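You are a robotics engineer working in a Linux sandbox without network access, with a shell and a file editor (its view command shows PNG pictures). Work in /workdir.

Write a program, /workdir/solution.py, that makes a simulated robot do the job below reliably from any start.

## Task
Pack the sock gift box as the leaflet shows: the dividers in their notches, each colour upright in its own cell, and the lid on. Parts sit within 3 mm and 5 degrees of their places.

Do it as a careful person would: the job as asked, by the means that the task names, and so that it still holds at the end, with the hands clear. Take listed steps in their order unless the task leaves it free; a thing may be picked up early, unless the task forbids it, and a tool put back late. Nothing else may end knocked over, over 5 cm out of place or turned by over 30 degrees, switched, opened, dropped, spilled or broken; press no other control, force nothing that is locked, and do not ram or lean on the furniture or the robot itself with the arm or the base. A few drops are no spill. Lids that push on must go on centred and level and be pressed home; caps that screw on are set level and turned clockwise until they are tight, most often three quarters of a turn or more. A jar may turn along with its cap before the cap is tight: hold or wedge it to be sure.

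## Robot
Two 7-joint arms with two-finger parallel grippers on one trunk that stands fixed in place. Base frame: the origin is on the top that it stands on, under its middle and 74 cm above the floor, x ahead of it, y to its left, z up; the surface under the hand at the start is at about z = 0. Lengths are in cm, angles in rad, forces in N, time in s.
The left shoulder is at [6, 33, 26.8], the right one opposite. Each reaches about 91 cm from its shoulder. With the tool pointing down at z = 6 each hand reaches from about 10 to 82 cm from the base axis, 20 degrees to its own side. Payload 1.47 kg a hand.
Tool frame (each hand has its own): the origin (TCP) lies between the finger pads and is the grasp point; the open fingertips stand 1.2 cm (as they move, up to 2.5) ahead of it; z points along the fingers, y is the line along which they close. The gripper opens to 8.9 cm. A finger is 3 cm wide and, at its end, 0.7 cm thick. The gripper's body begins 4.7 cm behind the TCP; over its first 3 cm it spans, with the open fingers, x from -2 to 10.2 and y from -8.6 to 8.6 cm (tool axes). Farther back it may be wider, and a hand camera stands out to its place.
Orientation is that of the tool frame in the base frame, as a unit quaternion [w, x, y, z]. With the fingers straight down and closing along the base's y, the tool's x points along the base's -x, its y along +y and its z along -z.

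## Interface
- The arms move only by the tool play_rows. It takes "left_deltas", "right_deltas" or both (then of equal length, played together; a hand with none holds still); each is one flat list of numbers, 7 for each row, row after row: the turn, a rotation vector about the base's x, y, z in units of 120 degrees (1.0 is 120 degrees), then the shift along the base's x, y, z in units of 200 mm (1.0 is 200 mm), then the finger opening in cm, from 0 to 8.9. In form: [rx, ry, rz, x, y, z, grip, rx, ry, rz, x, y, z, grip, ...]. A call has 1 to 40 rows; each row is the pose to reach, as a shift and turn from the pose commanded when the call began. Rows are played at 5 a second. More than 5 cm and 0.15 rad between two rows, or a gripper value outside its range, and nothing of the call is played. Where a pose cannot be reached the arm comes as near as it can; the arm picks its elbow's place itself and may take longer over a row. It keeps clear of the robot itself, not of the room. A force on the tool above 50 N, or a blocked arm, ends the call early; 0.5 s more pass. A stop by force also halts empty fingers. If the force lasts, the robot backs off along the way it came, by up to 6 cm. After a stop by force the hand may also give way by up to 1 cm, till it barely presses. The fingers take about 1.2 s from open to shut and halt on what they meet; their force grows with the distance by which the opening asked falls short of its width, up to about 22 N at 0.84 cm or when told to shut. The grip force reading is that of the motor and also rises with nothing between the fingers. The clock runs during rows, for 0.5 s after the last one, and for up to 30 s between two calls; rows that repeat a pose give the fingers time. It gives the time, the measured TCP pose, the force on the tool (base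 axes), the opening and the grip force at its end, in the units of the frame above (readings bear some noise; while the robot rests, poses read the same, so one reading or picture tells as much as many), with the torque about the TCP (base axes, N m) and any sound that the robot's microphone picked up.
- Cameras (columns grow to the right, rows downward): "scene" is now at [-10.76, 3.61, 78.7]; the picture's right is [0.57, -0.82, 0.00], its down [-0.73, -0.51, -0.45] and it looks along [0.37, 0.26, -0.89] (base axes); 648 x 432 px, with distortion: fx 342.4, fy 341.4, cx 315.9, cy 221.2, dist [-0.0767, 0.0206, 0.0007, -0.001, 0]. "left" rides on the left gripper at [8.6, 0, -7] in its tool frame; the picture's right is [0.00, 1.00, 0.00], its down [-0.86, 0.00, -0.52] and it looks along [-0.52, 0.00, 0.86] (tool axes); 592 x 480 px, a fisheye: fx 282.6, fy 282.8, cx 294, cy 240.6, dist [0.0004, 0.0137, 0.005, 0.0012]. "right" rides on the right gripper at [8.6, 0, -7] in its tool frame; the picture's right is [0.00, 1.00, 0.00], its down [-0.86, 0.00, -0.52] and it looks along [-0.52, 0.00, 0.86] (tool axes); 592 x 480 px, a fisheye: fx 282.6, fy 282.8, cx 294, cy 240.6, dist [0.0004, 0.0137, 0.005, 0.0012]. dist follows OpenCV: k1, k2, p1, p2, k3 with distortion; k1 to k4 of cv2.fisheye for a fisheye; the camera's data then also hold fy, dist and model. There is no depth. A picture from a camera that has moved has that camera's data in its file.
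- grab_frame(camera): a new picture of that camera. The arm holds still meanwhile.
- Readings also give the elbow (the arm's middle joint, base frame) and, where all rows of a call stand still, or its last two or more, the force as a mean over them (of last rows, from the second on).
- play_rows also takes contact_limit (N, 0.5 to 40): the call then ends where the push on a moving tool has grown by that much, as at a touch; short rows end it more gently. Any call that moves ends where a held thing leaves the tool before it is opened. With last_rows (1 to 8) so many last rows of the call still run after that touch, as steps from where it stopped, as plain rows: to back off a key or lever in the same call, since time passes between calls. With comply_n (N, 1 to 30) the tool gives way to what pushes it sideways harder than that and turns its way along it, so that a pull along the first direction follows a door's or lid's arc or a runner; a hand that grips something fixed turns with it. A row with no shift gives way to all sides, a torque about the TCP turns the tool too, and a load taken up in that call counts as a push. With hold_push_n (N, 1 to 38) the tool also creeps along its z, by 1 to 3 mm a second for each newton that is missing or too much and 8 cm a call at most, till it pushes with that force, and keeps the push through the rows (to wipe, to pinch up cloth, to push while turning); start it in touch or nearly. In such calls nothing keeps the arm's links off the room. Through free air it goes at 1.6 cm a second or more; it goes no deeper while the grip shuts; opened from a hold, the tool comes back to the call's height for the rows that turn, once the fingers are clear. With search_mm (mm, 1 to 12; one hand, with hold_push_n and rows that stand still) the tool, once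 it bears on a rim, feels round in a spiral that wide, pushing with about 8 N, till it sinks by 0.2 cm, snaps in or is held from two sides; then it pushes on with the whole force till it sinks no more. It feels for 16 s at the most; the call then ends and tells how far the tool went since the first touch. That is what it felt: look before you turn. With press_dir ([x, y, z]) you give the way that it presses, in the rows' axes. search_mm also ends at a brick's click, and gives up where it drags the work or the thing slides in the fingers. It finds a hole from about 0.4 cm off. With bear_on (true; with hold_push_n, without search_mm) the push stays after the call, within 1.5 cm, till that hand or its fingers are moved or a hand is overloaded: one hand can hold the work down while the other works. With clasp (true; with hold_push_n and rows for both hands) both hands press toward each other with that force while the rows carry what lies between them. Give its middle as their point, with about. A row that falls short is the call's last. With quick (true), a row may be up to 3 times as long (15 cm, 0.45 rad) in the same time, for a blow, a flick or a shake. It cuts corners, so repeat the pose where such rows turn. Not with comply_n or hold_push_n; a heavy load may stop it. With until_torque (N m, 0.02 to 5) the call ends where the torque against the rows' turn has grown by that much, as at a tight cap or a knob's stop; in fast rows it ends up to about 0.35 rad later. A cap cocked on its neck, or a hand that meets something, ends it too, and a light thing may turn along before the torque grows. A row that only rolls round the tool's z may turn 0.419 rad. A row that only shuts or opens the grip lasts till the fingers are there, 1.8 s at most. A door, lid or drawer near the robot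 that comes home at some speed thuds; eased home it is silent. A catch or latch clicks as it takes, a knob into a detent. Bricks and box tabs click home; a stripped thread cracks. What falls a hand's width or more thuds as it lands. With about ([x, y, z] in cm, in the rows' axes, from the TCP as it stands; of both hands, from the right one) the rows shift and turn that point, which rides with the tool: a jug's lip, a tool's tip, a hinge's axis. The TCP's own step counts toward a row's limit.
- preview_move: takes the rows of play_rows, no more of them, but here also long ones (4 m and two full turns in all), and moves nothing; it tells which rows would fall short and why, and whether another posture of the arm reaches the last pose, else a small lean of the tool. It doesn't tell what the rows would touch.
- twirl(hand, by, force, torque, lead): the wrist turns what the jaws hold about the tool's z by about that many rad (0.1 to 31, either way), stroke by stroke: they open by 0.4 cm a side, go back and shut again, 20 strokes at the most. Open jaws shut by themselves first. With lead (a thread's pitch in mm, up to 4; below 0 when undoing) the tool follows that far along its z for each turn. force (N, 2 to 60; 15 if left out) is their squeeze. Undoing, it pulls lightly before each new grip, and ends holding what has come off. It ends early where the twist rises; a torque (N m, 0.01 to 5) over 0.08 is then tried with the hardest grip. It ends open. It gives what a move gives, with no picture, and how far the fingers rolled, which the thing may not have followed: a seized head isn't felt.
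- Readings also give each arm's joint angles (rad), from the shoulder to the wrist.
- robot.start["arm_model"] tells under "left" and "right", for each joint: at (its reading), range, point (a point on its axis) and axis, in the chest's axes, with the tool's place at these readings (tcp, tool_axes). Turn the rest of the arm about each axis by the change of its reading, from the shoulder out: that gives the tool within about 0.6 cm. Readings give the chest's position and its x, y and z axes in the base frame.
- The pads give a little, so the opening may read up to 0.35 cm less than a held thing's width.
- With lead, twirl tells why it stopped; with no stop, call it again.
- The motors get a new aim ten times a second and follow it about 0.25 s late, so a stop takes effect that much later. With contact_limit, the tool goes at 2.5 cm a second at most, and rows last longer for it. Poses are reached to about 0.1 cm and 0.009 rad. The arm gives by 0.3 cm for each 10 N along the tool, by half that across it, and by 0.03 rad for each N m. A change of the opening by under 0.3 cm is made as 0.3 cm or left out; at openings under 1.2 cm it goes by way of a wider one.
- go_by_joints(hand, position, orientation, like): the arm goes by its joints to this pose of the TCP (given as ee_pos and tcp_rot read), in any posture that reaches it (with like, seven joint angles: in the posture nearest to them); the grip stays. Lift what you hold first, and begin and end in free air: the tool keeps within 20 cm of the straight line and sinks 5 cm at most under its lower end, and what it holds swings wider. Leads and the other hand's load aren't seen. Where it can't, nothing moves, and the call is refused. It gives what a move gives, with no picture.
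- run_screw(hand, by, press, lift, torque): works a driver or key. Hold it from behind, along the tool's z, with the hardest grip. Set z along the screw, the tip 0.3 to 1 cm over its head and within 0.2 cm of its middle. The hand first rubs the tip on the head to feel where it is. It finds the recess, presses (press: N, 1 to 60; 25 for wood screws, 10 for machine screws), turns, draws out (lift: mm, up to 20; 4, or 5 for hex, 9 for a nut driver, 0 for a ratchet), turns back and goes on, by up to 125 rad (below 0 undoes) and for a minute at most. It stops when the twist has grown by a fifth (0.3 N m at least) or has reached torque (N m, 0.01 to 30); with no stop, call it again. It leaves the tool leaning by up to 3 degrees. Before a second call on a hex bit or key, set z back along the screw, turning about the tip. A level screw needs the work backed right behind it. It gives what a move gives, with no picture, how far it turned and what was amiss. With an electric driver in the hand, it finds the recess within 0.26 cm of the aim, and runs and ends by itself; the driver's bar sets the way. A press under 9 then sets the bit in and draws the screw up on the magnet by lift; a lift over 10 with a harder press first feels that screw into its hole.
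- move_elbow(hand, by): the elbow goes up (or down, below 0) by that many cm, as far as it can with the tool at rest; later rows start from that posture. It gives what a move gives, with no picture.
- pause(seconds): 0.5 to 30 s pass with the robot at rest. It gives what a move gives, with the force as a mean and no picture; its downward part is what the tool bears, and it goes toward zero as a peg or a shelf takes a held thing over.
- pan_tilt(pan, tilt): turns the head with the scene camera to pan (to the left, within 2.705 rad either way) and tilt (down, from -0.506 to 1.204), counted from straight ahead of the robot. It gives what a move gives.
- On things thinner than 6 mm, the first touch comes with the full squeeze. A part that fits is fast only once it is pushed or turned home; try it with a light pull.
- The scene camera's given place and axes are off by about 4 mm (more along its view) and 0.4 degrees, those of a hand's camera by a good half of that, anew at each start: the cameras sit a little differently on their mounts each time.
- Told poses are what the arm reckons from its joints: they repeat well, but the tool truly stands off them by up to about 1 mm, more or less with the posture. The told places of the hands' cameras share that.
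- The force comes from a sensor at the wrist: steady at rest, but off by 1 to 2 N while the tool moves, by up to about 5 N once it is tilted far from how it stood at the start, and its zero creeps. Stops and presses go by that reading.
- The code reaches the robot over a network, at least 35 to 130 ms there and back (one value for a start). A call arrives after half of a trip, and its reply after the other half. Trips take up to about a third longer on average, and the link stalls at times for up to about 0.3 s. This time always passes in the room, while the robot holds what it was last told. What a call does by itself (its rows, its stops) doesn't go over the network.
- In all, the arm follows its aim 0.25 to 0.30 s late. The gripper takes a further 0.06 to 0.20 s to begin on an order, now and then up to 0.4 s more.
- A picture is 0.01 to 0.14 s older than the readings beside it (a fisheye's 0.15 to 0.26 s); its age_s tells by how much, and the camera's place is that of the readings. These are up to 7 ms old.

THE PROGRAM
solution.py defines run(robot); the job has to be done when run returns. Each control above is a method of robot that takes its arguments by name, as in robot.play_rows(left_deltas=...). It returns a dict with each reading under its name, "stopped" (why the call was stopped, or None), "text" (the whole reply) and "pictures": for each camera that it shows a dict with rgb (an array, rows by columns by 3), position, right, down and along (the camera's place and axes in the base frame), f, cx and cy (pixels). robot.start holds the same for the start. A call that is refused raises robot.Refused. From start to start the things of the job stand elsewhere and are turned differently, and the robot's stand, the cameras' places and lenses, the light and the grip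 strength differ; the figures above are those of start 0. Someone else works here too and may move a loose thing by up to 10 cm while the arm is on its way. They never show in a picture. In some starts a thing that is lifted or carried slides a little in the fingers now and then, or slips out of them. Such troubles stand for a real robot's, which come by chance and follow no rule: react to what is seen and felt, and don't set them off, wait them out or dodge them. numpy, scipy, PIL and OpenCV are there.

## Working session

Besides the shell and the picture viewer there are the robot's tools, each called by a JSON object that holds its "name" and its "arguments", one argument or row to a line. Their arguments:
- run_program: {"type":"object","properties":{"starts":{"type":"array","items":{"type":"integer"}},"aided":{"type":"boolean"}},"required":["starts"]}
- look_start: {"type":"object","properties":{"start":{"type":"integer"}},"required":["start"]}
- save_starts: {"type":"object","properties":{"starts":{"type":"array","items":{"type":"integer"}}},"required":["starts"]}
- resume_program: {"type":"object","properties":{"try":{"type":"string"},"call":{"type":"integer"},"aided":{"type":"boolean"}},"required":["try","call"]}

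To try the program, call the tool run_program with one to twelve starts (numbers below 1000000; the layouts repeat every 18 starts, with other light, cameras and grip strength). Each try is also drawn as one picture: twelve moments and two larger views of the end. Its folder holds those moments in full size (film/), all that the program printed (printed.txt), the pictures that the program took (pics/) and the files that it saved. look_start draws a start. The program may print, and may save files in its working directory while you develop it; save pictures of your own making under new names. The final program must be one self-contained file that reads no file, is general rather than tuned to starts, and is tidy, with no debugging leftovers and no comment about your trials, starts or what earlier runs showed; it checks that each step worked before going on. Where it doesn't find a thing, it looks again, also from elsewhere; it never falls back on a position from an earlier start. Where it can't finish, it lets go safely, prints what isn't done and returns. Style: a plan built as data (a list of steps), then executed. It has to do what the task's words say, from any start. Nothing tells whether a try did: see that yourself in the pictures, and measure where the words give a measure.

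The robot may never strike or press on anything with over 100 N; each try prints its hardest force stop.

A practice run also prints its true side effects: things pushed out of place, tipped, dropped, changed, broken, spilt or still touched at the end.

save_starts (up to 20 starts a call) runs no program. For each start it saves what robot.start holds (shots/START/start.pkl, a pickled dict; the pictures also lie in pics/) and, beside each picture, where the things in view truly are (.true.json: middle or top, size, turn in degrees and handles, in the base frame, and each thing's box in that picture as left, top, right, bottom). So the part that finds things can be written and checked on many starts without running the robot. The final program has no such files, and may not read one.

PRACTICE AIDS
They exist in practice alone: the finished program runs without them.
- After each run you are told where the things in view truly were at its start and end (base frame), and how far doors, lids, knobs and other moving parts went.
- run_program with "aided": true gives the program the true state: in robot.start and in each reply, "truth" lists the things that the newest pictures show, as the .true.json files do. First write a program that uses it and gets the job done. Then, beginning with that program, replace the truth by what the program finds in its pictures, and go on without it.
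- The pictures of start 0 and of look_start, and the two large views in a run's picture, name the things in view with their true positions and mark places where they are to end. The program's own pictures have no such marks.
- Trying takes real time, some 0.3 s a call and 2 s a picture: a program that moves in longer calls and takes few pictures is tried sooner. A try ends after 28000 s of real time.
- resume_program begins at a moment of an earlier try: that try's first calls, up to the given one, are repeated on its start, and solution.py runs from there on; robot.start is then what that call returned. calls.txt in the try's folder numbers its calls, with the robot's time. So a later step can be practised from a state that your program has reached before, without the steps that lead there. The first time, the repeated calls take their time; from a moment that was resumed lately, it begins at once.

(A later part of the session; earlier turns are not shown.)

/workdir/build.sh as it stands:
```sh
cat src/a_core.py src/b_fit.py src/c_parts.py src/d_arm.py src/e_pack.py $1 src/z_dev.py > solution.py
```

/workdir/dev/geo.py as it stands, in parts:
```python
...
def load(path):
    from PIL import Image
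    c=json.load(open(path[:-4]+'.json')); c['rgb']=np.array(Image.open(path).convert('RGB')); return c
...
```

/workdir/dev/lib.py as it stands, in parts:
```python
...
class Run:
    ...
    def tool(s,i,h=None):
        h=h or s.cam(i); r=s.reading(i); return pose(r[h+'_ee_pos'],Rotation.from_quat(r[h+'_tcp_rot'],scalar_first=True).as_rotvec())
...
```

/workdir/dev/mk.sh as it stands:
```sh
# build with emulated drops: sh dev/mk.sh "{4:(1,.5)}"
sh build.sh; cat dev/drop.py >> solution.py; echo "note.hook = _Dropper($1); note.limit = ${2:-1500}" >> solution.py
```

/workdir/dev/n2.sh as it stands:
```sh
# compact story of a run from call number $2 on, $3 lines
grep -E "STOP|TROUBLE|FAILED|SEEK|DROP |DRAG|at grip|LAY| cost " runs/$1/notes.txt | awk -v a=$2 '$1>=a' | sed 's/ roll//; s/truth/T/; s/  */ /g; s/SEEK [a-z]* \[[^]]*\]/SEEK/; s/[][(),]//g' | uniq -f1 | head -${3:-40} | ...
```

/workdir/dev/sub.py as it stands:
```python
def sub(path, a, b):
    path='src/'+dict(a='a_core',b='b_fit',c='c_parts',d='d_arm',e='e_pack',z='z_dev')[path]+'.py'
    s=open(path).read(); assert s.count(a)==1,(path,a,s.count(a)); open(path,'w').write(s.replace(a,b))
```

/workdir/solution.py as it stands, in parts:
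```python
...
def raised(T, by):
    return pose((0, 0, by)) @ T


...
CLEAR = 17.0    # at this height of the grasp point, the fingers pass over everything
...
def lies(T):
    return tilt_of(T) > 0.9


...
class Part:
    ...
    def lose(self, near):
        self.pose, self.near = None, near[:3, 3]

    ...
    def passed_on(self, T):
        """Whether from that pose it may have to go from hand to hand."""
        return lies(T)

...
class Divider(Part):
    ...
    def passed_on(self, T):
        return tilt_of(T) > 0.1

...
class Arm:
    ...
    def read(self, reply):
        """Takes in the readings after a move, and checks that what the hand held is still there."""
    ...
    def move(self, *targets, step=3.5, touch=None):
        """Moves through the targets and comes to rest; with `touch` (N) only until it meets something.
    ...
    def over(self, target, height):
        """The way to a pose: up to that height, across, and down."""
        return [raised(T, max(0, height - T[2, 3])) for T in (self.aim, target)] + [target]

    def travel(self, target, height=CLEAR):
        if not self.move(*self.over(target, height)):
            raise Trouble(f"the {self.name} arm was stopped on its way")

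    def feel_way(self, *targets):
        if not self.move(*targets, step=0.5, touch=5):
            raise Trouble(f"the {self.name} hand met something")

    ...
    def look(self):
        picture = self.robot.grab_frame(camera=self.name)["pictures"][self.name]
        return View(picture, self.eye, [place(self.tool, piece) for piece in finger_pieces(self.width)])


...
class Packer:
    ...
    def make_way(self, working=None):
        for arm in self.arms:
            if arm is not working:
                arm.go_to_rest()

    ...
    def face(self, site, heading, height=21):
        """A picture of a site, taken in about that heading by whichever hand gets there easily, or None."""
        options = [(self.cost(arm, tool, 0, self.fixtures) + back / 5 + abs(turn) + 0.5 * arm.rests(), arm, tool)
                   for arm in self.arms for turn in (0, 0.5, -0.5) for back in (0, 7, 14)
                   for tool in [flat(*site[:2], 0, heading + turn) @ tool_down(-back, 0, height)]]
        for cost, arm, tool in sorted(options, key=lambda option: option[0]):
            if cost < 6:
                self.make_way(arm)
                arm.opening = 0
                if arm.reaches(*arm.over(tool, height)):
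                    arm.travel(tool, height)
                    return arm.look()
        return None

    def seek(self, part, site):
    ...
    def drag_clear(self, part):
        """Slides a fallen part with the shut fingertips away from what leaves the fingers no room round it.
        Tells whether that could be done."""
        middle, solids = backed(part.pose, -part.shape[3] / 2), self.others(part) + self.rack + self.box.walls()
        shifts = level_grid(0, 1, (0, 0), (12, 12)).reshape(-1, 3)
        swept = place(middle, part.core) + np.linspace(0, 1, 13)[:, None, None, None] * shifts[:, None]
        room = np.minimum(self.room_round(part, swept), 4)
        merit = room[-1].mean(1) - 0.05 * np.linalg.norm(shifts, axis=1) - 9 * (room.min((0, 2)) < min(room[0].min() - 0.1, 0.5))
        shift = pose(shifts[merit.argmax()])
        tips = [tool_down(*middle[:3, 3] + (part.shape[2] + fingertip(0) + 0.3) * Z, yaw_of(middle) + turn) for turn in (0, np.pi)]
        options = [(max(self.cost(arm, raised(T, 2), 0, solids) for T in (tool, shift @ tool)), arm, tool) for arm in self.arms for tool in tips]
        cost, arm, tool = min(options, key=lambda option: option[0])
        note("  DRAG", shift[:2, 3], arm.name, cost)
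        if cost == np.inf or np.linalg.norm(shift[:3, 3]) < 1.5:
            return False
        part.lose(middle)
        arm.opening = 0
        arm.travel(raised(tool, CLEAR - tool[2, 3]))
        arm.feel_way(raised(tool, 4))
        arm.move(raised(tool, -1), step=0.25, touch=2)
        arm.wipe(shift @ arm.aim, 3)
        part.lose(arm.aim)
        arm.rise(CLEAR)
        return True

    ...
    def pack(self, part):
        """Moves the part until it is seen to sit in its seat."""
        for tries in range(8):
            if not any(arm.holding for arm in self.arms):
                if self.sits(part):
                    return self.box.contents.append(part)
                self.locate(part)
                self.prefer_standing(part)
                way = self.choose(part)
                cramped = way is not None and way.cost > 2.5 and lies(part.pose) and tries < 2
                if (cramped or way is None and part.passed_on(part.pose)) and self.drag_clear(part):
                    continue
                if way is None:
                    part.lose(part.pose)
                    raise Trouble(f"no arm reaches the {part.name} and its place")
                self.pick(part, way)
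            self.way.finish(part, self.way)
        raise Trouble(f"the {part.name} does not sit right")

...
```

{"name": "run_program", "arguments": {
  "starts": [76,82,86],
  "aided": true
}}

```text
start 76: the program ran to its end; ended at 1290 s after 638 calls; force stops 0; side effects: none; picture: runs/041_start76/film.png
truly, at the start (base frame, cm): sock box middle [25.5, 20.0, 2.2], turned -90.0 degrees; long divider middle [23.4, 45.3, 3.1], turned -72.0 degrees; short divider middle [13.7, 42.2, 3.1], turned -72.0 degrees; short divider middle [17.0, 43.2, 3.1], turned -72.0 degrees; short divider middle [20.2, 44.3, 3.1], turned -72.0 degrees; red sock roll middle [30.4, -15.7, 3.1], turned -75.0 degrees; orange sock roll middle [21.1, -14.2, 3.1], turned -61.0 degrees; yellow sock roll middle [45.9, -3.4, 3.1], turned -8.0 degrees; green sock roll middle [11.8, 1.7, 3.1], turned 17.0 degrees; white sock roll middle [26.4, 2.1, 3.1], turned 125.0 degrees; blue sock roll middle [44.6, 8.3, 3.1], turned 142.0 degrees; pink sock roll middle [21.8, -5.9, 3.1], turned -171.0 degrees; purple sock roll middle [35.1, -8.0, 3.1], turned -114.0 degrees; sock box lid middle [42.2, 27.2, 3.2], turned -97.0 degrees; leaflet middle [62.6, 16.7, 13.3], turned -90.0 degrees; slotted block middle [18.6, 43.7, 1.2], turned -72.0 degrees
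truly, at the end (base frame, cm): sock box middle [24.5, 19.7, 2.2], turned -90.0 degrees; long divider middle [24.6, 19.7, 2.3], turned -90.0 degrees; short divider middle [24.5, 19.7, 2.3], turned -180.0 degrees; short divider middle [24.5, 25.5, 2.3], turned -180.0 degrees; short divider middle [24.6, 13.9, 2.3], turned -180.0 degrees; red sock roll middle [27.5, 28.5, 3.5], turned -44.0 degrees; orange sock roll middle [27.4, 22.6, 3.5], turned -46.0 degrees; yellow sock roll middle [27.5, 16.8, 3.5], turned -43.0 degrees; green sock roll middle [27.5, 11.0, 3.5], turned -43.0 degrees; white sock roll middle [24.7, -0.2, 2.4], turned -83.0 degrees; blue sock roll middle [44.6, 8.3, 3.1], turned 142.0 degrees; pink sock roll middle [21.8, -5.9, 3.1], turned -171.0 degrees; purple sock roll middle [35.1, -8.0, 3.1], turned -114.0 degrees; sock box lid middle [42.2, 27.2, 3.2], turned -97.0 degrees; slotted block middle [18.6, 43.7, 1.2], turned -72.0 degrees; taped stock carton middle [58.0, -31.0, 6.5], turned -88.0 degrees
Stopped: the left arm was stopped on its way. Not done: stand the white roll in its cell; stand the blue roll in its cell; stand the pink roll in its cell; stand the purple roll in its cell; check all rolls once more; put the lid on; take the hands clear.
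cpu 106

start 82: the program ran to its end; ended at 1503 s after 730 calls; force stops 0; side effects: none; picture: runs/041_start82/film.png
truly, at the start (base frame, cm): sock box middle [26.2, 20.3, 2.2], turned -98.0 degrees; long divider middle [37.6, 52.2, 3.1], turned -66.0 degrees; short divider middle [28.3, 48.0, 3.1], turned -66.0 degrees; short divider middle [31.4, 49.4, 3.1], turned -66.0 degrees; short divider middle [34.5, 50.8, 3.1], turned -66.0 degrees; red sock roll middle [33.5, -16.0, 3.1], turned -91.0 degrees; orange sock roll middle [12.4, -12.4, 3.1], turned -42.0 degrees; yellow sock roll middle [43.1, -8.2, 3.1], turned -1.0 degrees; green sock roll middle [10.4, 3.4, 3.1], turned 72.0 degrees; white sock roll middle [26.7, 1.9, 3.1], turned 95.0 degrees; blue sock roll middle [42.6, 2.5, 3.1], turned 173.0 degrees; pink sock roll middle [22.3, -5.3, 3.1], turned 167.0 degrees; purple sock roll middle [30.3, -6.9, 3.1], turned -138.0 degrees; sock box lid middle [42.6, 20.8, 3.2], turned -90.0 degrees; leaflet middle [61.3, 21.7, 13.3], turned -88.0 degrees; slotted block middle [33.0, 50.1, 1.2], turned -66.0 degrees
truly, at the end (base frame, cm): sock box middle [25.2, 20.0, 2.2], turned -97.0 degrees; long divider middle [25.2, 20.0, 2.3], turned 83.0 degrees; short divider middle [26.0, 25.8, 2.3], turned 172.0 degrees; short divider middle [25.2, 20.0, 2.3], turned 173.0 degrees; short divider middle [24.5, 14.3, 2.3], turned 173.0 degrees; red sock roll middle [29.1, 28.4, 3.5], turned -54.0 degrees; orange sock roll middle [28.4, 22.6, 3.5], turned -15.0 degrees; yellow sock roll middle [27.4, 16.6, 3.5], turned 29.0 degrees; green sock roll middle [26.9, 11.0, 3.5], turned 109.0 degrees; white sock roll middle [23.5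, 29.1, 3.5], turned -11.0 degrees; blue sock roll middle [17.1, 1.7, 2.4], turned -96.0 degrees; pink sock roll middle [22.3, -5.3, 3.1], turned 167.0 degrees; purple sock roll middle [30.3, -6.9, 3.1], turned -138.0 degrees; sock box lid middle [42.6, 20.8, 3.2], turned -90.0 degrees; taped stock carton middle [58.0, -31.0, 6.5], turned -88.0 degrees; slotted block middle [33.0, 50.1, 1.2], turned -66.0 degrees
Stopped: the left arm was stopped on its way. Not done: stand the blue roll in its cell; stand the pink roll in its cell; stand the purple roll in its cell; check all rolls once more; put the lid on; take the hands clear.
cpu 118

start 86: the program ran to its end; ended at 1781 s after 791 calls; force stops 0; side effects: none; picture: runs/041_start86/film.png
truly, at the start (base frame, cm): sock box middle [26.9, 30.0, 2.2], turned -88.0 degrees; long divider middle [26.5, 55.2, 3.1], turned -125.0 degrees; short divider middle [18.1, 61.0, 3.1], turned -125.0 degrees; short divider middle [20.9, 59.1, 3.1], turned -125.0 degrees; short divider middle [23.7, 57.1, 3.1], turned -125.0 degrees; red sock roll middle [35.8, -5.3, 3.1], turned -70.0 degrees; orange sock roll middle [20.7, -6.8, 3.1], turned -54.0 degrees; yellow sock roll middle [46.9, 7.2, 3.1], turned -18.0 degrees; green sock roll middle [10.8, 20.2, 3.1], turned 36.0 degrees; white sock roll middle [24.3, 11.3, 3.1], turned 95.0 degrees; blue sock roll middle [39.0, 8.6, 3.1], turned 137.0 degrees; pink sock roll middle [10.7, 3.8, 3.1], turned -174.0 degrees; purple sock roll middle [22.2, 4.3, 3.1], turned -84.0 degrees; sock box lid middle [42.5, 32.0, 3.2], turned -90.0 degrees; slotted block middle [22.3, 58.1, 1.2], turned -125.0 degrees; taped stock carton middle [58.0, -21.0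, 6.5], turned -88.0 degrees
truly, at the end (base frame, cm): sock box middle [25.7, 29.7, 2.2], turned -88.0 degrees; long divider middle [25.7, 29.7, 2.3], turned 92.0 degrees; short divider middle [25.4, 35.5, 2.3], turned -178.0 degrees; short divider middle [25.7, 29.7, 2.3], turned -178.0 degrees; short divider middle [25.9, 23.9, 2.3], turned -178.0 degrees; red sock roll middle [28.3, 38.5, 3.5], turned -38.0 degrees; orange sock roll middle [28.5, 32.7, 3.5], turned -51.0 degrees; yellow sock roll middle [28.7, 27.0, 3.5], turned 38.0 degrees; green sock roll middle [29.0, 21.1, 3.5], turned 87.0 degrees; white sock roll middle [22.4, 38.3, 3.5], turned 6.0 degrees; blue sock roll middle [22.7, 32.5, 3.5], turned -179.0 degrees; pink sock roll middle [22.8, 26.7, 3.5], turned 65.0 degrees; purple sock roll middle [23.1, 21.0, 3.5], turned -82.0 degrees; sock box lid middle [25.8, 29.7, 6.2], turned -88.0 degrees; slotted block middle [22.3, 58.1, 1.2], turned -125.0 degrees; taped stock carton middle [58.0, -21.0, 6.5], turned -88.0 degrees
The box is packed and closed.
cpu 105
```

```bash
cd /workdir && sh dev/n2.sh 041_start76 330 40; echo; sh dev/n2.sh 041_start82 560 30; cat dev/calls.py
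```

```text
345 SEEK 21.38 22.11 5.22 49 T 21.3 22.3 5.2 -24.0 129
359 SEEK 21.4  22.11 5.18 50 T 21.3 22.3 5.2 -24.0 129
363 white right cost 1.1 
365 white right cost 4.1 relay 
372 white left cost 6.5 relay after 2
374 white right cost 15.4 relay 
374 LAY None 6.2 'relay' 24.9 'relay'
393 white right cost 1.1 
396 TROUBLE the white is not where it was
415 SEEK 26.02 1.22 3.26 178 T 26.0 1.2 3.1 -7.0 180
431 SEEK 26.05 1.19 3.26 179 T 26.0 1.2 3.1 -7.0 180
436 white left cost 3.1 relay after 1
439 white right cost 2.6 relay after 1
439 LAY None 8.6 'relay'
439 DRAG  2. -1. left 0.0
440 TROUBLE the left arm was stopped on its way
460 SEEK 26.  1.17 3.28 179 T 26.0 1.2 3.1 -7.0 180
477 SEEK 26.06 1.2  3.27 179 T 26.0 1.2 3.1 -7.0 180
482 white left cost 3.1 relay after 1
484 white right cost 2.5 relay 
484 LAY None 8.5 'relay'
484 DRAG  2. -1. left 0.0
486 TROUBLE the left arm was stopped on its way
506 SEEK 26.01 1.21 3.27 179 T 26.0 1.2 3.1 -7.0 180
522 SEEK 26.05 1.17 3.29 179 T 26.0 1.2 3.1 -7.0 180
527 white left cost 3.1 relay after 1
531 white right cost 2.7 relay after 1
531 LAY None 8.7 'relay'
531 DRAG 1. 0. left 0.0
553 SEEK 24.73 -0.16 2.4  90 T 24.7 -0.2 2.4 -83.0 90
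567 SEEK 24.66 -0.21 2.4  90 T 24.7 -0.2 2.4 -83.0 90
575 white left cost 6.6 relay after 2
579 white right cost 2.4 relay after 2
579 LAY None 11.9 'relay'
579 DRAG 5. 1. left 0.0
580 TROUBLE the left arm was stopped on its way
600 SEEK 24.69 -0.18 2.4  90 T 24.7 -0.2 2.4 -83.0 90
613 SEEK 24.67 -0.23 2.4  90 T 24.7 -0.2 2.4 -83.0 90
621 white left cost 6.6 relay after 2
625 white right cost 2.4 relay after 2

564 SEEK 43.16 0.34 2.4  90 T 43.3 0.3 2.4 -131.0 90
574 SEEK 43.2  0.32 2.4  90 T 43.3 0.3 2.4 -131.0 90
587 blue left cost 5.4 relay after 1
589 blue right cost 0.5 relay 
589 LAY None 8.9 'relay'
589 DRAG 0. 0. right 0.32205623
610 SEEK 16.97 1.67 2.4  90 T 17.1 1.7 2.4 -96.0 90
614 TROUBLE the left arm was stopped on its way
623 blue left cost 5.4 relay after 1
628 blue right cost 0.4 relay 
628 LAY 5.4 'stand_up' 8.8 'relay'
628 DRAG -3. 0. left 0.0
630 TROUBLE the left arm was stopped on its way
651 SEEK 17.  1.67 2.4  90 T 17.1 1.7 2.4 -96.0 90
666 SEEK 16.98 1.61 2.4  90 T 17.1 1.7 2.4 -96.0 90
670 blue left cost 5.4 relay after 1
675 blue right cost 0.4 relay 
675 LAY 5.4 'stand_up' 8.8 'relay'
675 DRAG -3. 0. left 0.0
677 TROUBLE the left arm was stopped on its way
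696 SEEK 16.97 1.65 2.4  90 T 17.1 1.7 2.4 -96.0 90
700 TROUBLE the left arm was stopped on its way
709 blue left cost 5.3 relay after 1
712 blue left cost 5.4 relay after 1
714 blue right cost 0.4 relay 
714 LAY 5.3 'stand_up' 8.8 'relay'
714 DRAG -3. 0. left 0.0
716 TROUBLE the left arm was stopped on its way
716 FAILED stand the blue in its cell
import sys,geo,numpy as np
log,F=geo.runlog(sys.argv[1]); a,b=int(sys.argv[2]),int(sys.argv[3])
for i in range(a,min(b+1,len(log))):
    n,kw,r=log[i]
    if not isinstance(r,dict): print(i,n,'REFUSED',r); continue
    h='left' if 'left_deltas' in kw or kw.get('hand')=='left' else 'right'
    if n in('play_rows','go_by_joints','pause'):
        print(i,n[:4],h,len(kw.get(h+'_deltas',[]))//7,'t',r['time'],r[h+'_ee_pos'],'F',r[h+'_contact_force'],'M',r[h+'_moment'],'w',r[h+'_grip_width'],r['stopped'] or '',[(k,r[k]) for k in r if k not in log[0][2] and 'allow' not in k and 'mean force' not in k and k!='truth'] or '', *([r[h+'_joint angles']] if len(sys.argv)>4 else []))
    elif n=='grab_frame': print(i,'pic',kw['camera'])
    else: print(i,n,r['text'][:200])
```

```bash
cd /workdir && python dev/calls.py 41_76 440 442 j | cut -c1-600; python dev/calls.py 41_76 580 581 j | cut -c1-600;  echo; python dev/calls.py 41_82 610 615 j | cut -c1-600; python dev/calls.py 41_82 629 631 j | cut -c1-600; python dev/calls.py 41_82 697 701 j | cut -c1-600; sed -n '/^589/,/^615/p' runs/041_start82/notes.txt | grep -v spiral | head -20 | cut -c1-200
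```

```text
440 play left 30 t 937.9 [27.11, 1.96, 17.14] F [-0.6, 0.1, 0.1] M [0.0, -0.09, 0.0] w 0.0  [('left hand out of reach, approached as far as the arm can', 'row 27 (row 27: joint 1 at its end (1 is at the shoulder); short by 1.3 cm and 0.017 rad)')] [3.06, -0.948, -1.489, 2.023, 2.168, -1.363, 2.217]
441 paus right 0 t 940.0 [36.91, -41.26, 27.98] F [0.2, -0.1, 0.0] M [0.01, 0.04, -0.01] w 0.0   [-0.054, -0.548, -0.169, 2.388, -0.087, 1.302, 0.087]
442 play left 3 t 941.2 [27.13, 1.99, 17.14] F [-0.9, 0.1, -0.2] M [-0.01, -0.13, 0.0] w 0.0   [3.058, -0.946, -1.489, 2.023, 2.168, -1.363, 2.215]
580 play left 31 t 1201.1 [27.41, 2.02, 17.19] F [-0.6, 0.1, 0.2] M [-0.01, -0.09, 0.0] w 0.0  [('left hand out of reach, approached as far as the arm can', 'row 28 (row 28: joint 1 at its end (1 is at the shoulder); short by 3.6 cm and 0.035 rad)')] [3.058, -0.916, -1.511, 2.007, 2.192, -1.347, 2.026]
581 paus right 0 t 1203.1 [36.88, -41.25, 27.98] F [0.6, 0.1, -0.2] M [-0.01, 0.1, -0.02] w 0.0   [-0.23, -0.545, -0.026, 2.393, -0.01, 1.295, 0.012]

610 pic right
611 preview_move right hand would fall short: row 6, 7 (row 6: the arm would meet the robot's body; short by 0.0 cm and 0.244 rad; another posture of the arm reaches the last pose)
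612 play right 21 t 1278.7 [36.91, -41.3, 27.97] F [0.2, 0.7, -0.3] M [-0.1, 0.02, -0.01] w 0.0   [-0.051, -0.548, -0.171, 2.388, -0.091, 1.302, 0.089]
613 preview_move every row is in reach
614 play left 29 t 1284.7 [14.2, 1.94, 21.08] F [-1.5, 0.4, -1.6] M [-0.06, -0.25, 0.01] w 0.0  [('left hand out of reach, approached as far as the arm can', 'row 26 (row 26: joint 1 at its end (1 is at the shoulder); short by 0.3 cm and 0.0 rad)')] [3.063, -0.232, -1.578, 2.073, 2.876, -1.075, 2.613]
615 paus right 0 t 1286.9 [36.91, -41.3, 27.98] F [0.1, 0.2, -0.4] M [-0.04, 0.01, 0.0] w 0.0   [-0.051, -0.548, -0.171, 2.388, -0.091, 1.302, 0.089]
629 play left 23 t 1307.3 [36.9, 24.87, 18.84] F [-1.3, 0.0, -1.5] M [0.0, -0.21, 0.01] w 0.0   [2.094, -0.571, -1.445, 2.159, 2.51, -1.152, -0.716]
630 play left 16 t 1310.3 [19.58, 2.86, 17.17] F [-1.4, 0.1, -1.5] M [-0.01, -0.23, 0.01] w 0.0  [('left hand out of reach, approached as far as the arm can', 'row 12 (row 12: joint 1 at its end (1 is at the shoulder); short by 0.3 cm and 0.017 rad)')] [3.058, -0.602, -1.522, 2.152, 2.463, -1.124, -1.225]
631 paus right 0 t 1312.4 [36.91, -41.29, 27.98] F [0.4, 0.6, -0.4] M [-0.09, 0.04, -0.01] w 0.0   [-0.051, -0.548, -0.171, 2.388, -0.091, 1.302, 0.089]
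697 preview_move right hand would fall short: row 5, 6, 7 (row 5: the arm would meet the robot's body; short by 0.1 cm and 1.169 rad; another posture of the arm reaches the last pose)
698 play right 20 t 1456.2 [36.91, -41.25, 27.99] F [0.4, 0.5, -0.5] M [-0.07, 0.07, -0.01] w 0.0   [-0.068, -0.552, -0.154, 2.389, -0.086, 1.3, 0.086]
699 preview_move every row is in reach
700 play left 29 t 1462.1 [14.13, 2.03, 21.06] F [-1.2, 0.1, -1.8] M [-0.01, -0.21, 0.0] w 0.0  [('left hand out of reach, approached as far as the arm can', 'row 26 (row 26: joint 1 at its end (1 is at the shoulder); short by 0.3 cm and 0.0 rad)')] [3.061, -0.236, -1.573, 2.075, 2.873, -1.077, 2.615]
701 paus right 0 t 1464.2 [36.9, -41.24, 27.99] F [0.7, 0.6, -0.3] M [-0.08, 0.11, -0.01] w 0.0   [-0.068, -0.552, -0.154, 2.391, -0.086, 1.299, 0.087]
589 blue roll right cost 0.5 relay 
589   LAY [None, (8.9, 'relay')]
589   DRAG [0. 0.] right 0.32205623
610     seek 1.59 22728 [1.66 1.47 1.65]
610   SEEK blue roll [13.88  1.97  2.4 ] (([16.97,  1.67,  2.4 ]), 90) truth [([17.1, 1.7, 2.4], -96.0, 90)]
614 TROUBLE the left arm was stopped on its way
620     box [0.69] [-0.04  0.13]
623 blue roll left cost 5.4 relay after 1
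626 blue roll left cost 5.4 relay after 1
628 blue roll right cost 0.4 relay 
628   LAY [(5.4, 'stand_up'), (8.8, 'relay')]
628   DRAG [-3.  0.] left 0.0
630 TROUBLE the left arm was stopped on its way
651     seek 1.63 14891 [1.65 1.62 1.62]
651   SEEK blue roll [13.91  1.93  2.4 ] (([17.  ,  1.67,  2.4 ]), 90) truth [([17.1, 1.7, 2.4], -96.0, 90)]
666     seek 1.64 28351 [1.67 1.62 1.59 1.54 1.64 1.65]
666   SEEK blue roll [13.89  1.88  2.4 ] (([16.98,  1.61,  2.4 ]), 90) truth [([17.1, 1.7, 2.4], -96.0, 90)]
670 blue roll left cost 5.4 relay after 1
673 blue roll left cost 5.4 relay after 1
675 blue roll right cost 0.4 relay 
```

```bash
cd /workdir && cat > dev/j1.py <<'E'
import glob,pickle,numpy as np,collections
rows=[];oor=collections.Counter()
for d in sorted(glob.glob('runs/03[2-9]*')+glob.glob('runs/04*')):
    try: log=pickle.load(open(d+'/log.pkl','rb'))
    except Exception: continue
    for i,(n,kw,r) in enumerate(log):
        if isinstance(r,dict) and n=='play_rows':
            o=[k for k in r if 'out of reach' in k]
            if o: oor[(o[0][:5],r[o[0]].split(':')[1].split(';')[0][:40])]+=1
            if 'left_deltas' in kw:
                p=np.array(r['left_ee_pos']); rows.append((np.degrees(np.arctan2(p[1]-33,p[0]-6)),np.hypot(p[0]-6,p[1]-33),p[2],r['left_joint angles'][0],bool(o)))
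R=np.array(rows); print(oor)
for a in range(-90,-10,8):
    m=(R[:,0]>=a)&(R[:,0]<a+8)
    if m.any(): print(a,m.sum(),'j1',np.percentile(R[m,3],[5,50,95]).round(2),'dist',np.percentile(R[m,1],[5,50,95]).round(0),'oor',int(R[m,4].sum()))
E
python dev/j1.py
```

```text
Counter({('right', ' the arm would meet the other arm'): 11, ('left ', ' joint 1 at its end (1 is at the shoulde'): 11, ('left ', " the arm would meet the robot's body"): 3, ('left ', ' joint 1, 6 at its end (1 is at the shou'): 2})
-90 51 j1 [1.7  1.99 2.78] dist [19. 19. 22.] oor 0
-82 151 j1 [1.63 2.11 3.06] dist [19. 23. 31.] oor 2
-74 161 j1 [1.33 2.13 3.06] dist [13. 21. 33.] oor 2
-66 47 j1 [1.41 2.83 3.06] dist [13. 24. 34.] oor 3
-58 213 j1 [1.21 2.85 3.06] dist [18. 32. 38.] oor 4
-50 481 j1 [1.34 2.75 3.06] dist [23. 29. 40.] oor 0
-42 803 j1 [1.19 2.63 3.04] dist [21. 28. 46.] oor 2
-34 1418 j1 [1.02 2.16 2.93] dist [19. 24. 44.] oor 0
-26 971 j1 [0.81 1.93 2.67] dist [19. 23. 38.] oor 0
-18 558 j1 [0.88 1.64 2.53] dist [20. 21. 37.] oor 0
```

```bash
cd /workdir && cat > dev/j2.py <<'E'
import glob,pickle,numpy as np,collections
for d in sorted(glob.glob('runs/036*')+glob.glob('runs/03[1-5]*')[:40]):
    try: log=pickle.load(open(d+'/log.pkl','rb'))
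    except Exception: continue
    if 'Dropper' in open(d+'/solution.py').read(): continue
    o=[]
    for i,(n,kw,r) in enumerate(log):
        if isinstance(r,dict) and n=='play_rows' and 'left_deltas' in kw and r['left_ee_pos'][1]<9 and r['left_ee_pos'][2]<8 and 4<r['left_grip_width']<5: o.append((r['left_ee_pos'][:2],r['left_joint angles'][0]))
    if o: print(d,o)
E
python dev/j2.py; grep -h -E "roll (left|right) cost" runs/036*/notes.txt | awk '{print $2,$4,$7}' | sort | uniq -c | tr '\n' ';'
```

```text
runs/031_start103 [([26.32, 7.29], 3.058)]
runs/036_start73 [([18.89, 3.01], 3.056)]
runs/036_start74 [([30.36, 7.52], 3.046)]
runs/036_start76 [([44.69, 8.15], 3.061)]
runs/036_start77 [([28.07, 2.02], 3.028), ([45.15, 6.74], 3.067), ([37.08, 5.31], 3.065)]
runs/036_start78 [([43.8, 7.8], 3.07)]
runs/036_start83 [([46.25, 4.73], 3.058)]
      2 blue left ;      5 blue left after;      5 blue right ;      1 blue right after;      1 green left after;      6 green right ;      6 green right after;      4 orange right ;      8 orange right after;      8 pink right ;      4 pink right after;      1 purple left after;      9 purple right ;      2 purple right after;      6 red left after;      8 red right ;      3 red right after;      4 red right relay;      3 white left ;      1 white left after;      5 white right ;      3 white right after;      1 yellow left after;     10 yellow right ;      2 yellow right after;
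```

```bash
cd /workdir && python - <<'E'
exec(open('dev/sub.py').read())
sub('e','''                    arm.travel(tool, height)
                    return arm.look()''','''                    arm.move(*arm.over(tool, height))
                    return arm.look()''')
sub('e','''        part.lose(middle)
        arm.opening = 0
        arm.travel(raised(tool, CLEAR - tool[2, 3]))
        arm.feel_way(raised(tool, 4))''','''        arm.opening = 0
        if not arm.move(*arm.over(raised(tool, CLEAR - tool[2, 3]), CLEAR)):
            self.make_way()
            return False
        part.lose(middle)
        arm.feel_way(raised(tool, 4))''')
sub('e','''                cramped = way is not None and way.cost > 2.5 and lies(part.pose) and tries < 2
                if (cramped or way is None and part.passed_on(part.pose)) and self.drag_clear(part):''','''                cramped = way is None or way.cost > 2.5 and lies(part.pose) and tries < 2
                if cramped and part.passed_on(part.pose) and self.drag_clear(part):''')
E
sh dev/mk.sh "[(range(4,12),4,.05)]" 1300; python -c "import ast;ast.parse(open('/workdir/solution.py').read())"
```

```text
(no output)
```

{"name": "run_program", "arguments": {
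  "starts": [76,82,88,89,90,91,92,93],
  "aided": true
}}

```text
start 76: the program ran to its end; ended at 1108 s after 533 calls; force stops 0; side effects: none; picture: runs/042_start76/film.png
truly, at the start (base frame, cm): sock box middle [25.5, 20.0, 2.2], turned -90.0 degrees; long divider middle [23.4, 45.3, 3.1], turned -72.0 degrees; short divider middle [13.7, 42.2, 3.1], turned -72.0 degrees; short divider middle [17.0, 43.2, 3.1], turned -72.0 degrees; short divider middle [20.2, 44.3, 3.1], turned -72.0 degrees; red sock roll middle [30.4, -15.7, 3.1], turned -75.0 degrees; orange sock roll middle [21.1, -14.2, 3.1], turned -61.0 degrees; yellow sock roll middle [45.9, -3.4, 3.1], turned -8.0 degrees; green sock roll middle [11.8, 1.7, 3.1], turned 17.0 degrees; white sock roll middle [26.4, 2.1, 3.1], turned 125.0 degrees; blue sock roll middle [44.6, 8.3, 3.1], turned 142.0 degrees; pink sock roll middle [21.8, -5.9, 3.1], turned -171.0 degrees; purple sock roll middle [35.1, -8.0, 3.1], turned -114.0 degrees; sock box lid middle [42.2, 27.2, 3.2], turned -97.0 degrees; leaflet middle [62.6, 16.7, 13.3], turned -90.0 degrees; slotted block middle [18.6, 43.7, 1.2], turned -72.0 degrees
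truly, at the end (base frame, cm): sock box middle [24.6, 19.7, 2.2], turned -90.0 degrees; long divider middle [24.6, 19.7, 2.3], turned -90.0 degrees; short divider middle [24.6, 19.7, 2.3], turned -179.0 degrees; short divider middle [24.5, 25.5, 2.3], turned -180.0 degrees; short divider middle [24.6, 14.0, 2.3], turned -180.0 degrees; red sock roll middle [27.4, 28.5, 3.5], turned -35.0 degrees; orange sock roll middle [27.5, 22.6, 3.5], turned -73.0 degrees; yellow sock roll middle [27.6, 16.9, 3.5], turned -68.0 degrees; green sock roll middle [27.6, 11.1, 3.5], turned -12.0 degrees; white sock roll middle [21.7, 28.4, 3.5], turned 141.0 degrees; blue sock roll middle [21.7, 22.6, 3.5], turned 172.0 degrees; pink sock roll middle [21.7, 16.9, 3.5], turned -142.0 degrees; purple sock roll middle [21.7, 11.1, 3.5], turned -84.0 degrees; sock box lid middle [24.6, 19.7, 6.2], turned -90.0 degrees; slotted block middle [18.6, 43.7, 1.2], turned -72.0 degrees; taped stock carton middle [58.0, -31.0, 6.5], turned -88.0 degrees
The box is packed and closed.
cpu 61

start 82: the program ran to its end; ended at 1313 s after 659 calls; force stops 0; side effects: none; picture: runs/042_start82/film.png
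truly, at the start (base frame, cm): sock box middle [26.2, 20.3, 2.2], turned -98.0 degrees; long divider middle [37.6, 52.2, 3.1], turned -66.0 degrees; short divider middle [28.3, 48.0, 3.1], turned -66.0 degrees; short divider middle [31.4, 49.4, 3.1], turned -66.0 degrees; short divider middle [34.5, 50.8, 3.1], turned -66.0 degrees; red sock roll middle [33.5, -16.0, 3.1], turned -91.0 degrees; orange sock roll middle [12.4, -12.4, 3.1], turned -42.0 degrees; yellow sock roll middle [43.1, -8.2, 3.1], turned -1.0 degrees; green sock roll middle [10.4, 3.4, 3.1], turned 72.0 degrees; white sock roll middle [26.7, 1.9, 3.1], turned 95.0 degrees; blue sock roll middle [42.6, 2.5, 3.1], turned 173.0 degrees; pink sock roll middle [22.3, -5.3, 3.1], turned 167.0 degrees; purple sock roll middle [30.3, -6.9, 3.1], turned -138.0 degrees; sock box lid middle [42.6, 20.8, 3.2], turned -90.0 degrees; leaflet middle [61.3, 21.7, 13.3], turned -88.0 degrees; slotted block middle [33.0, 50.1, 1.2], turned -66.0 degrees
truly, at the end (base frame, cm): sock box middle [25.2, 20.0, 2.2], turned -98.0 degrees; long divider middle [25.2, 20.0, 2.3], turned -98.0 degrees; short divider middle [26.0, 25.7, 2.3], turned 172.0 degrees; short divider middle [25.3, 20.0, 2.3], turned 172.0 degrees; short divider middle [24.4, 14.2, 2.3], turned 172.0 degrees; red sock roll middle [29.3, 28.2, 3.5], turned -54.0 degrees; orange sock roll middle [28.5, 22.4, 3.5], turned -49.0 degrees; yellow sock roll middle [27.7, 16.7, 3.5], turned 36.0 degrees; green sock roll middle [26.9, 10.9, 3.5], turned 145.0 degrees; white sock roll middle [23.6, 28.9, 3.5], turned -6.0 degrees; blue sock roll middle [22.7, 23.2, 3.5], turned 12.0 degrees; pink sock roll middle [21.9, 17.6, 3.5], turned 175.0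 degrees; purple sock roll middle [21.2, 11.7, 3.5], turned -116.0 degrees; sock box lid middle [25.1, 19.9, 6.2], turned -98.0 degrees; taped stock carton middle [58.0, -31.0, 6.5], turned -88.0 degrees; slotted block middle [32.9, 50.1, 1.2], turned -66.0 degrees
The box is packed and closed.
cpu 81

start 88: the program ran to its end; ended at 1089 s after 519 calls; force stops 0; side effects: none; picture: runs/042_start88/film.png
truly, at the start (base frame, cm): sock box middle [23.9, 20.1, 2.2], turned -91.0 degrees; long divider middle [27.1, 45.8, 3.1], turned -82.0 degrees; short divider middle [17.0, 44.4, 3.1], turned -82.0 degrees; short divider middle [20.4, 44.9, 3.1], turned -82.0 degrees; short divider middle [23.7, 45.4, 3.1], turned -82.0 degrees; red sock roll middle [32.9, -18.4, 3.1], turned -77.0 degrees; orange sock roll middle [13.2, -3.3, 3.1], turned -58.0 degrees; yellow sock roll middle [46.0, -7.0, 3.1], turned 30.0 degrees; green sock roll middle [8.9, 10.1, 3.1], turned 27.0 degrees; white sock roll middle [22.6, 2.5, 3.1], turned 117.0 degrees; blue sock roll middle [38.0, 1.5, 3.1], turned 145.0 degrees; pink sock roll middle [21.2, -7.4, 3.1], turned 161.0 degrees; purple sock roll middle [30.3, -8.1, 3.1], turned -118.0 degrees; sock box lid middle [41.2, 19.4, 3.2], turned -96.0 degrees; leaflet middle [61.1, 20.6, 13.3], turned -87.0 degrees; taped stock carton middle [58.0, -31.0, 6.5], turned -88.0 degrees
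truly, at the end (base frame, cm): sock box middle [23.0, 19.8, 2.2], turned -91.0 degrees; long divider middle [23.1, 19.8, 2.3], turned -91.0 degrees; short divider middle [23.2, 25.6, 2.3], turned 179.0 degrees; short divider middle [23.0, 13.9, 2.3], turned 179.0 degrees; short divider middle [23.1, 19.8, 2.3], turned 179.0 degrees; red sock roll middle [26.2, 28.4, 3.5], turned -34.0 degrees; orange sock roll middle [26.0, 22.6, 3.5], turned -15.0 degrees; yellow sock roll middle [26.0, 16.9, 3.5], turned 64.0 degrees; green sock roll middle [25.9, 11.0, 3.5], turned 48.0 degrees; white sock roll middle [20.4, 28.6, 3.5], turned 80.0 degrees; blue sock roll middle [20.3, 22.8, 3.5], turned 174.0 degrees; pink sock roll middle [20.2, 17.0, 3.5], turned 174.0 degrees; purple sock roll middle [20.1, 11.1, 3.5], turned -88.0 degrees; sock box lid middle [23.1, 19.8, 6.2], turned -91.0 degrees; slotted block middle [22.1, 45.1, 1.2], turned -82.0 degrees; taped stock carton middle [58.0, -31.0, 6.5], turned -88.0 degrees
The box is packed and closed.
cpu 57

start 89: the program ran to its end; ended at 1101 s after 539 calls; force stops 0; side effects: none; picture: runs/042_start89/film.png
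truly, at the start (base frame, cm): sock box middle [27.2, 18.9, 2.2], turned -89.0 degrees; long divider middle [35.8, 47.5, 3.1], turned -64.0 degrees; short divider middle [26.7, 42.9, 3.1], turned -64.0 degrees; short divider middle [29.7, 44.5, 3.1], turned -64.0 degrees; short divider middle [32.7, 46.0, 3.1], turned -64.0 degrees; red sock roll middle [30.3, -14.7, 3.1], turned -80.0 degrees; orange sock roll middle [13.0, -5.6, 3.1], turned -32.0 degrees; yellow sock roll middle [39.6, -7.0, 3.1], turned 3.0 degrees; green sock roll middle [16.0, 8.7, 3.1], turned 74.0 degrees; white sock roll middle [25.3, 1.6, 3.1], turned 84.0 degrees; blue sock roll middle [41.0, 0.5, 3.1], turned 174.0 degrees; pink sock roll middle [21.6, -9.0, 3.1], turned -172.0 degrees; purple sock roll middle [29.8, -7.0, 3.1], turned -118.0 degrees; sock box lid middle [42.5, 22.0, 3.2], turned -90.0 degrees; leaflet middle [60.7, 16.9, 13.3], turned -92.0 degrees; gift box middle [60.0, 71.0, 14.0], turned -82.0 degrees
truly, at the end (base frame, cm): sock box middle [26.0, 18.7, 2.2], turned -90.0 degrees; long divider middle [26.1, 18.7, 2.3], turned -90.0 degrees; short divider middle [26.1, 24.5, 2.3], turned 180.0 degrees; short divider middle [26.0, 12.9, 2.3], turned 180.0 degrees; short divider middle [26.1, 18.7, 2.3], turned 180.0 degrees; red sock roll middle [29.0, 27.4, 3.5], turned -50.0 degrees; orange sock roll middle [29.0, 21.6, 3.5], turned -49.0 degrees; yellow sock roll middle [28.9, 15.8, 3.5], turned 28.0 degrees; green sock roll middle [28.8, 10.0, 3.5], turned 58.0 degrees; white sock roll middle [23.2, 27.4, 3.5], turned -166.0 degrees; blue sock roll middle [23.2, 21.7, 3.5], turned 176.0 degrees; pink sock roll middle [23.1, 15.9, 3.5], turned -149.0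 degrees; purple sock roll middle [23.1, 10.0, 3.5], turned -103.0 degrees; sock box lid middle [26.0, 18.7, 6.2], turned -90.0 degrees; taped stock carton middle [58.0, -31.0, 6.5], turned -88.0 degrees; slotted block middle [31.2, 45.2, 1.2], turned -63.0 degrees
The box is packed and closed.
cpu 60

start 90: the program ran to its end; ended at 1760 s after 877 calls; force stops 0; side effects: none; picture: runs/042_start90/film.png
truly, at the start (base frame, cm): sock box middle [24.7, 30.0, 2.2], turned -92.0 degrees; long divider middle [22.4, 62.0, 3.1], turned -57.0 degrees; short divider middle [13.9, 56.4, 3.1], turned -57.0 degrees; short divider middle [16.7, 58.3, 3.1], turned -57.0 degrees; short divider middle [19.6, 60.1, 3.1], turned -57.0 degrees; red sock roll middle [33.8, -7.6, 3.1], turned -63.0 degrees; orange sock roll middle [18.1, -6.3, 3.1], turned -25.0 degrees; yellow sock roll middle [38.0, 1.1, 3.1], turned 19.0 degrees; green sock roll middle [11.6, 21.7, 3.1], turned 77.0 degrees; white sock roll middle [26.2, 11.9, 3.1], turned 93.0 degrees; blue sock roll middle [39.0, 12.3, 3.1], turned 144.0 degrees; pink sock roll middle [16.8, 4.1, 3.1], turned 166.0 degrees; purple sock roll middle [25.2, 3.9, 3.1], turned -109.0 degrees; sock box lid middle [40.7, 31.1, 3.2], turned -89.0 degrees; slotted block middle [18.1, 59.2, 1.2], turned -57.0 degrees; taped stock carton middle [58.0, -21.0, 6.5], turned -88.0 degrees
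truly, at the end (base frame, cm): sock box middle [23.7, 29.8, 2.2], turned -92.0 degrees; long divider middle [23.7, 29.8, 2.3], turned -92.0 degrees; short divider middle [23.9, 35.6, 2.3], turned 178.0 degrees; short divider middle [23.8, 29.9, 2.3], turned 178.0 degrees; short divider middle [23.5, 24.0, 2.3], turned 178.0 degrees; red sock roll middle [27.0, 38.5, 3.5], turned -9.0 degrees; orange sock roll middle [26.7, 32.6, 3.5], turned -12.0 degrees; yellow sock roll middle [26.5, 26.9, 3.5], turned 45.0 degrees; green sock roll middle [26.4, 21.1, 3.5], turned 166.0 degrees; white sock roll middle [21.2, 38.6, 3.5], turned 147.0 degrees; blue sock roll middle [20.9, 32.8, 3.5], turned 129.0 degrees; pink sock roll middle [20.7, 27.1, 3.5], turned 166.0 degrees; purple sock roll middle [20.5, 21.4, 3.5], turned -96.0 degrees; sock box lid middle [23.7, 29.7, 6.2], turned -92.0 degrees; slotted block middle [18.2, 59.2, 1.2], turned -57.0 degrees; taped stock carton middle [58.0, -21.0, 6.5], turned -88.0 degrees
The box is packed and closed.
cpu 137

start 91: the program ran to its end; ended at 1313 s after 692 calls; force stops 0; side effects: none; picture: runs/042_start91/film.png
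truly, at the start (base frame, cm): sock box middle [26.8, 31.5, 2.2], turned -91.0 degrees; long divider middle [27.1, 57.1, 3.1], turned -115.0 degrees; short divider middle [17.9, 61.4, 3.1], turned -115.0 degrees; short divider middle [21.0, 60.0, 3.1], turned -115.0 degrees; short divider middle [24.1, 58.6, 3.1], turned -115.0 degrees; red sock roll middle [33.0, -8.9, 3.1], turned -94.0 degrees; orange sock roll middle [20.0, -5.8, 3.1], turned -44.0 degrees; yellow sock roll middle [38.2, -0.3, 3.1], turned -9.0 degrees; green sock roll middle [18.9, 12.7, 3.1], turned 27.0 degrees; white sock roll middle [30.0, 11.9, 3.1], turned 106.0 degrees; blue sock roll middle [46.9, 13.5, 3.1], turned 145.0 degrees; pink sock roll middle [10.8, 3.6, 3.1], turned -171.0 degrees; purple sock roll middle [28.7, 3.5, 3.1], turned -104.0 degrees; sock box lid middle [43.3, 34.2, 3.2], turned -97.0 degrees; taped stock carton middle [58.0, -21.0, 6.5], turned -88.0 degrees; leaflet middle [62.4, 37.7, 13.3], turned -90.0 degrees
truly, at the end (base frame, cm): sock box middle [25.0, 32.5, 2.2], turned -91.0 degrees; long divider middle [25.0, 32.5, 2.3], turned -91.0 degrees; short divider middle [25.1, 38.3, 2.3], turned 179.0 degrees; short divider middle [25.1, 32.6, 2.3], turned 179.0 degrees; short divider middle [24.9, 26.7, 2.3], turned 180.0 degrees; red sock roll middle [28.1, 41.3, 3.5], turned 26.0 degrees; orange sock roll middle [28.0, 35.4, 3.5], turned 16.0 degrees; yellow sock roll middle [28.0, 29.7, 3.5], turned 14.0 degrees; green sock roll middle [27.9, 23.8, 3.5], turned 26.0 degrees; white sock roll middle [22.3, 41.4, 3.5], turned 177.0 degrees; blue sock roll middle [22.3, 35.5, 3.5], turned 100.0 degrees; pink sock roll middle [22.1, 29.8, 3.5], turned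 -95.0 degrees; purple sock roll middle [22.0, 24.0, 3.5], turned -109.0 degrees; sock box lid middle [25.1, 32.5, 6.2], turned -91.0 degrees; slotted block middle [22.6, 59.2, 1.2], turned -115.0 degrees; taped stock carton middle [58.0, -21.0, 6.5], turned -88.0 degrees
The box is packed and closed.
cpu 72

start 92: the program ran to its end; ended at 1487 s after 762 calls; force stops 0; side effects: none; picture: runs/042_start92/film.png
truly, at the start (base frame, cm): sock box middle [22.9, 26.6, 2.2], turned -79.0 degrees; long divider middle [37.7, 56.5, 3.1], turned -90.0 degrees; short divider middle [27.5, 56.5, 3.1], turned -90.0 degrees; short divider middle [30.9, 56.5, 3.1], turned -90.0 degrees; short divider middle [34.3, 56.5, 3.1], turned -90.0 degrees; red sock roll middle [39.7, -10.8, 3.1], turned -105.0 degrees; orange sock roll middle [25.5, -13.0, 3.1], turned -80.0 degrees; yellow sock roll middle [40.3, -2.3, 3.1], turned 14.0 degrees; green sock roll middle [16.9, 8.9, 3.1], turned 74.0 degrees; white sock roll middle [30.4, 7.5, 3.1], turned 98.0 degrees; blue sock roll middle [38.8, 6.5, 3.1], turned 161.0 degrees; pink sock roll middle [11.8, -1.3, 3.1], turned -153.0 degrees; purple sock roll middle [23.6, -4.4, 3.1], turned -151.0 degrees; sock box lid middle [42.3, 26.2, 3.2], turned -93.0 degrees; slotted block middle [32.6, 56.5, 1.2], turned -90.0 degrees; leaflet middle [62.4, 25.0, 13.3], turned -90.0 degrees
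truly, at the end (base frame, cm): sock box middle [24.0, 26.9, 2.2], turned -78.0 degrees; long divider middle [24.1, 26.9, 2.3], turned -78.0 degrees; short divider middle [24.1, 26.9, 2.3], turned -168.0 degrees; short divider middle [25.3, 21.2, 2.3], turned -168.0 degrees; short divider middle [22.9, 32.5, 2.3], turned 12.0 degrees; red sock roll middle [25.2, 36.0, 3.5], turned -115.0 degrees; orange sock roll middle [26.4, 30.3, 3.5], turned -14.0 degrees; yellow sock roll middle [27.5, 24.6, 3.5], turned 42.0 degrees; green sock roll middle [28.8, 19.0, 3.5], turned 42.0 degrees; white sock roll middle [19.5, 34.8, 3.5], turned 156.0 degrees; blue sock roll middle [20.6, 29.2, 3.5], turned -177.0 degrees; pink sock roll middle [21.9, 23.5, 3.5], turned 172.0 degrees; purple sock roll middle [23.1, 17.7, 3.5], turned -137.0 degrees; sock box lid middle [24.1, 26.8, 6.2], turned -78.0 degrees; slotted block middle [32.6, 56.5, 1.2], turned -90.0 degrees; taped stock carton middle [58.0, -26.0, 6.5], turned -88.0 degrees
The box is packed and closed.
cpu 115

start 93: the program ran to its end; ended at 995 s after 530 calls; force stops 0; side effects: none; picture: runs/042_start93/film.png
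truly, at the start (base frame, cm): sock box middle [23.2, 15.5, 2.2], turned -95.0 degrees; long divider middle [35.5, 44.6, 3.1], turned -92.0 degrees; short divider middle [25.3, 44.9, 3.1], turned -92.0 degrees; short divider middle [28.7, 44.8, 3.1], turned -92.0 degrees; short divider middle [32.1, 44.7, 3.1], turned -92.0 degrees; red sock roll middle [37.0, -20.8, 3.1], turned -75.0 degrees; orange sock roll middle [9.0, -8.1, 3.1], turned -51.0 degrees; yellow sock roll middle [40.1, -12.5, 3.1], turned 22.0 degrees; green sock roll middle [21.1, -2.5, 3.1], turned 43.0 degrees; white sock roll middle [29.9, -1.4, 3.1], turned 96.0 degrees; blue sock roll middle [42.1, -1.3, 3.1], turned 170.0 degrees; pink sock roll middle [21.3, -12.9, 3.1], turned 169.0 degrees; purple sock roll middle [30.0, -12.8, 3.1], turned -115.0 degrees; sock box lid middle [40.4, 17.7, 3.2], turned -91.0 degrees; leaflet middle [60.6, 12.4, 13.3], turned -90.0 degrees; slotted block middle [30.4, 44.7, 1.2], turned -92.0 degrees
truly, at the end (base frame, cm): sock box middle [21.7, 15.7, 2.2], turned -95.0 degrees; long divider middle [21.7, 15.7, 2.3], turned -95.0 degrees; short divider middle [22.3, 21.5, 2.3], turned 175.0 degrees; short divider middle [21.2, 10.0, 2.3], turned 175.0 degrees; short divider middle [21.7, 15.7, 2.3], turned 175.0 degrees; red sock roll middle [7.7, 64.8, 2.4], turned 146.0 degrees; orange sock roll middle [9.0, -8.1, 3.1], turned -51.0 degrees; yellow sock roll middle [40.2, -9.4, 2.4], turned 21.0 degrees; green sock roll middle [21.1, -2.5, 3.1], turned 43.0 degrees; white sock roll middle [29.8, -1.4, 3.1], turned 96.0 degrees; blue sock roll middle [42.1, -1.3, 3.1], turned 169.0 degrees; pink sock roll middle [21.3, -12.9, 3.1], turned 169.0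 degrees; purple sock roll middle [30.0, -12.8, 3.1], turned -115.0 degrees; sock box lid middle [40.4, 17.7, 3.2], turned -91.0 degrees; taped stock carton middle [58.0, -36.0, 6.5], turned -88.0 degrees; slotted block middle [30.4, 44.7, 1.2], turned -92.0 degrees
Stopped: the red roll slipped from the fingers. Not done: stand the red roll in its cell; stand the orange roll in its cell; stand the yellow roll in its cell; stand the green roll in its cell; stand the white roll in its cell; stand the blue roll in its cell; stand the pink roll in its cell; stand the purple roll in its cell; check all rolls once more; put the lid on; take the hands clear.
cpu 181
```

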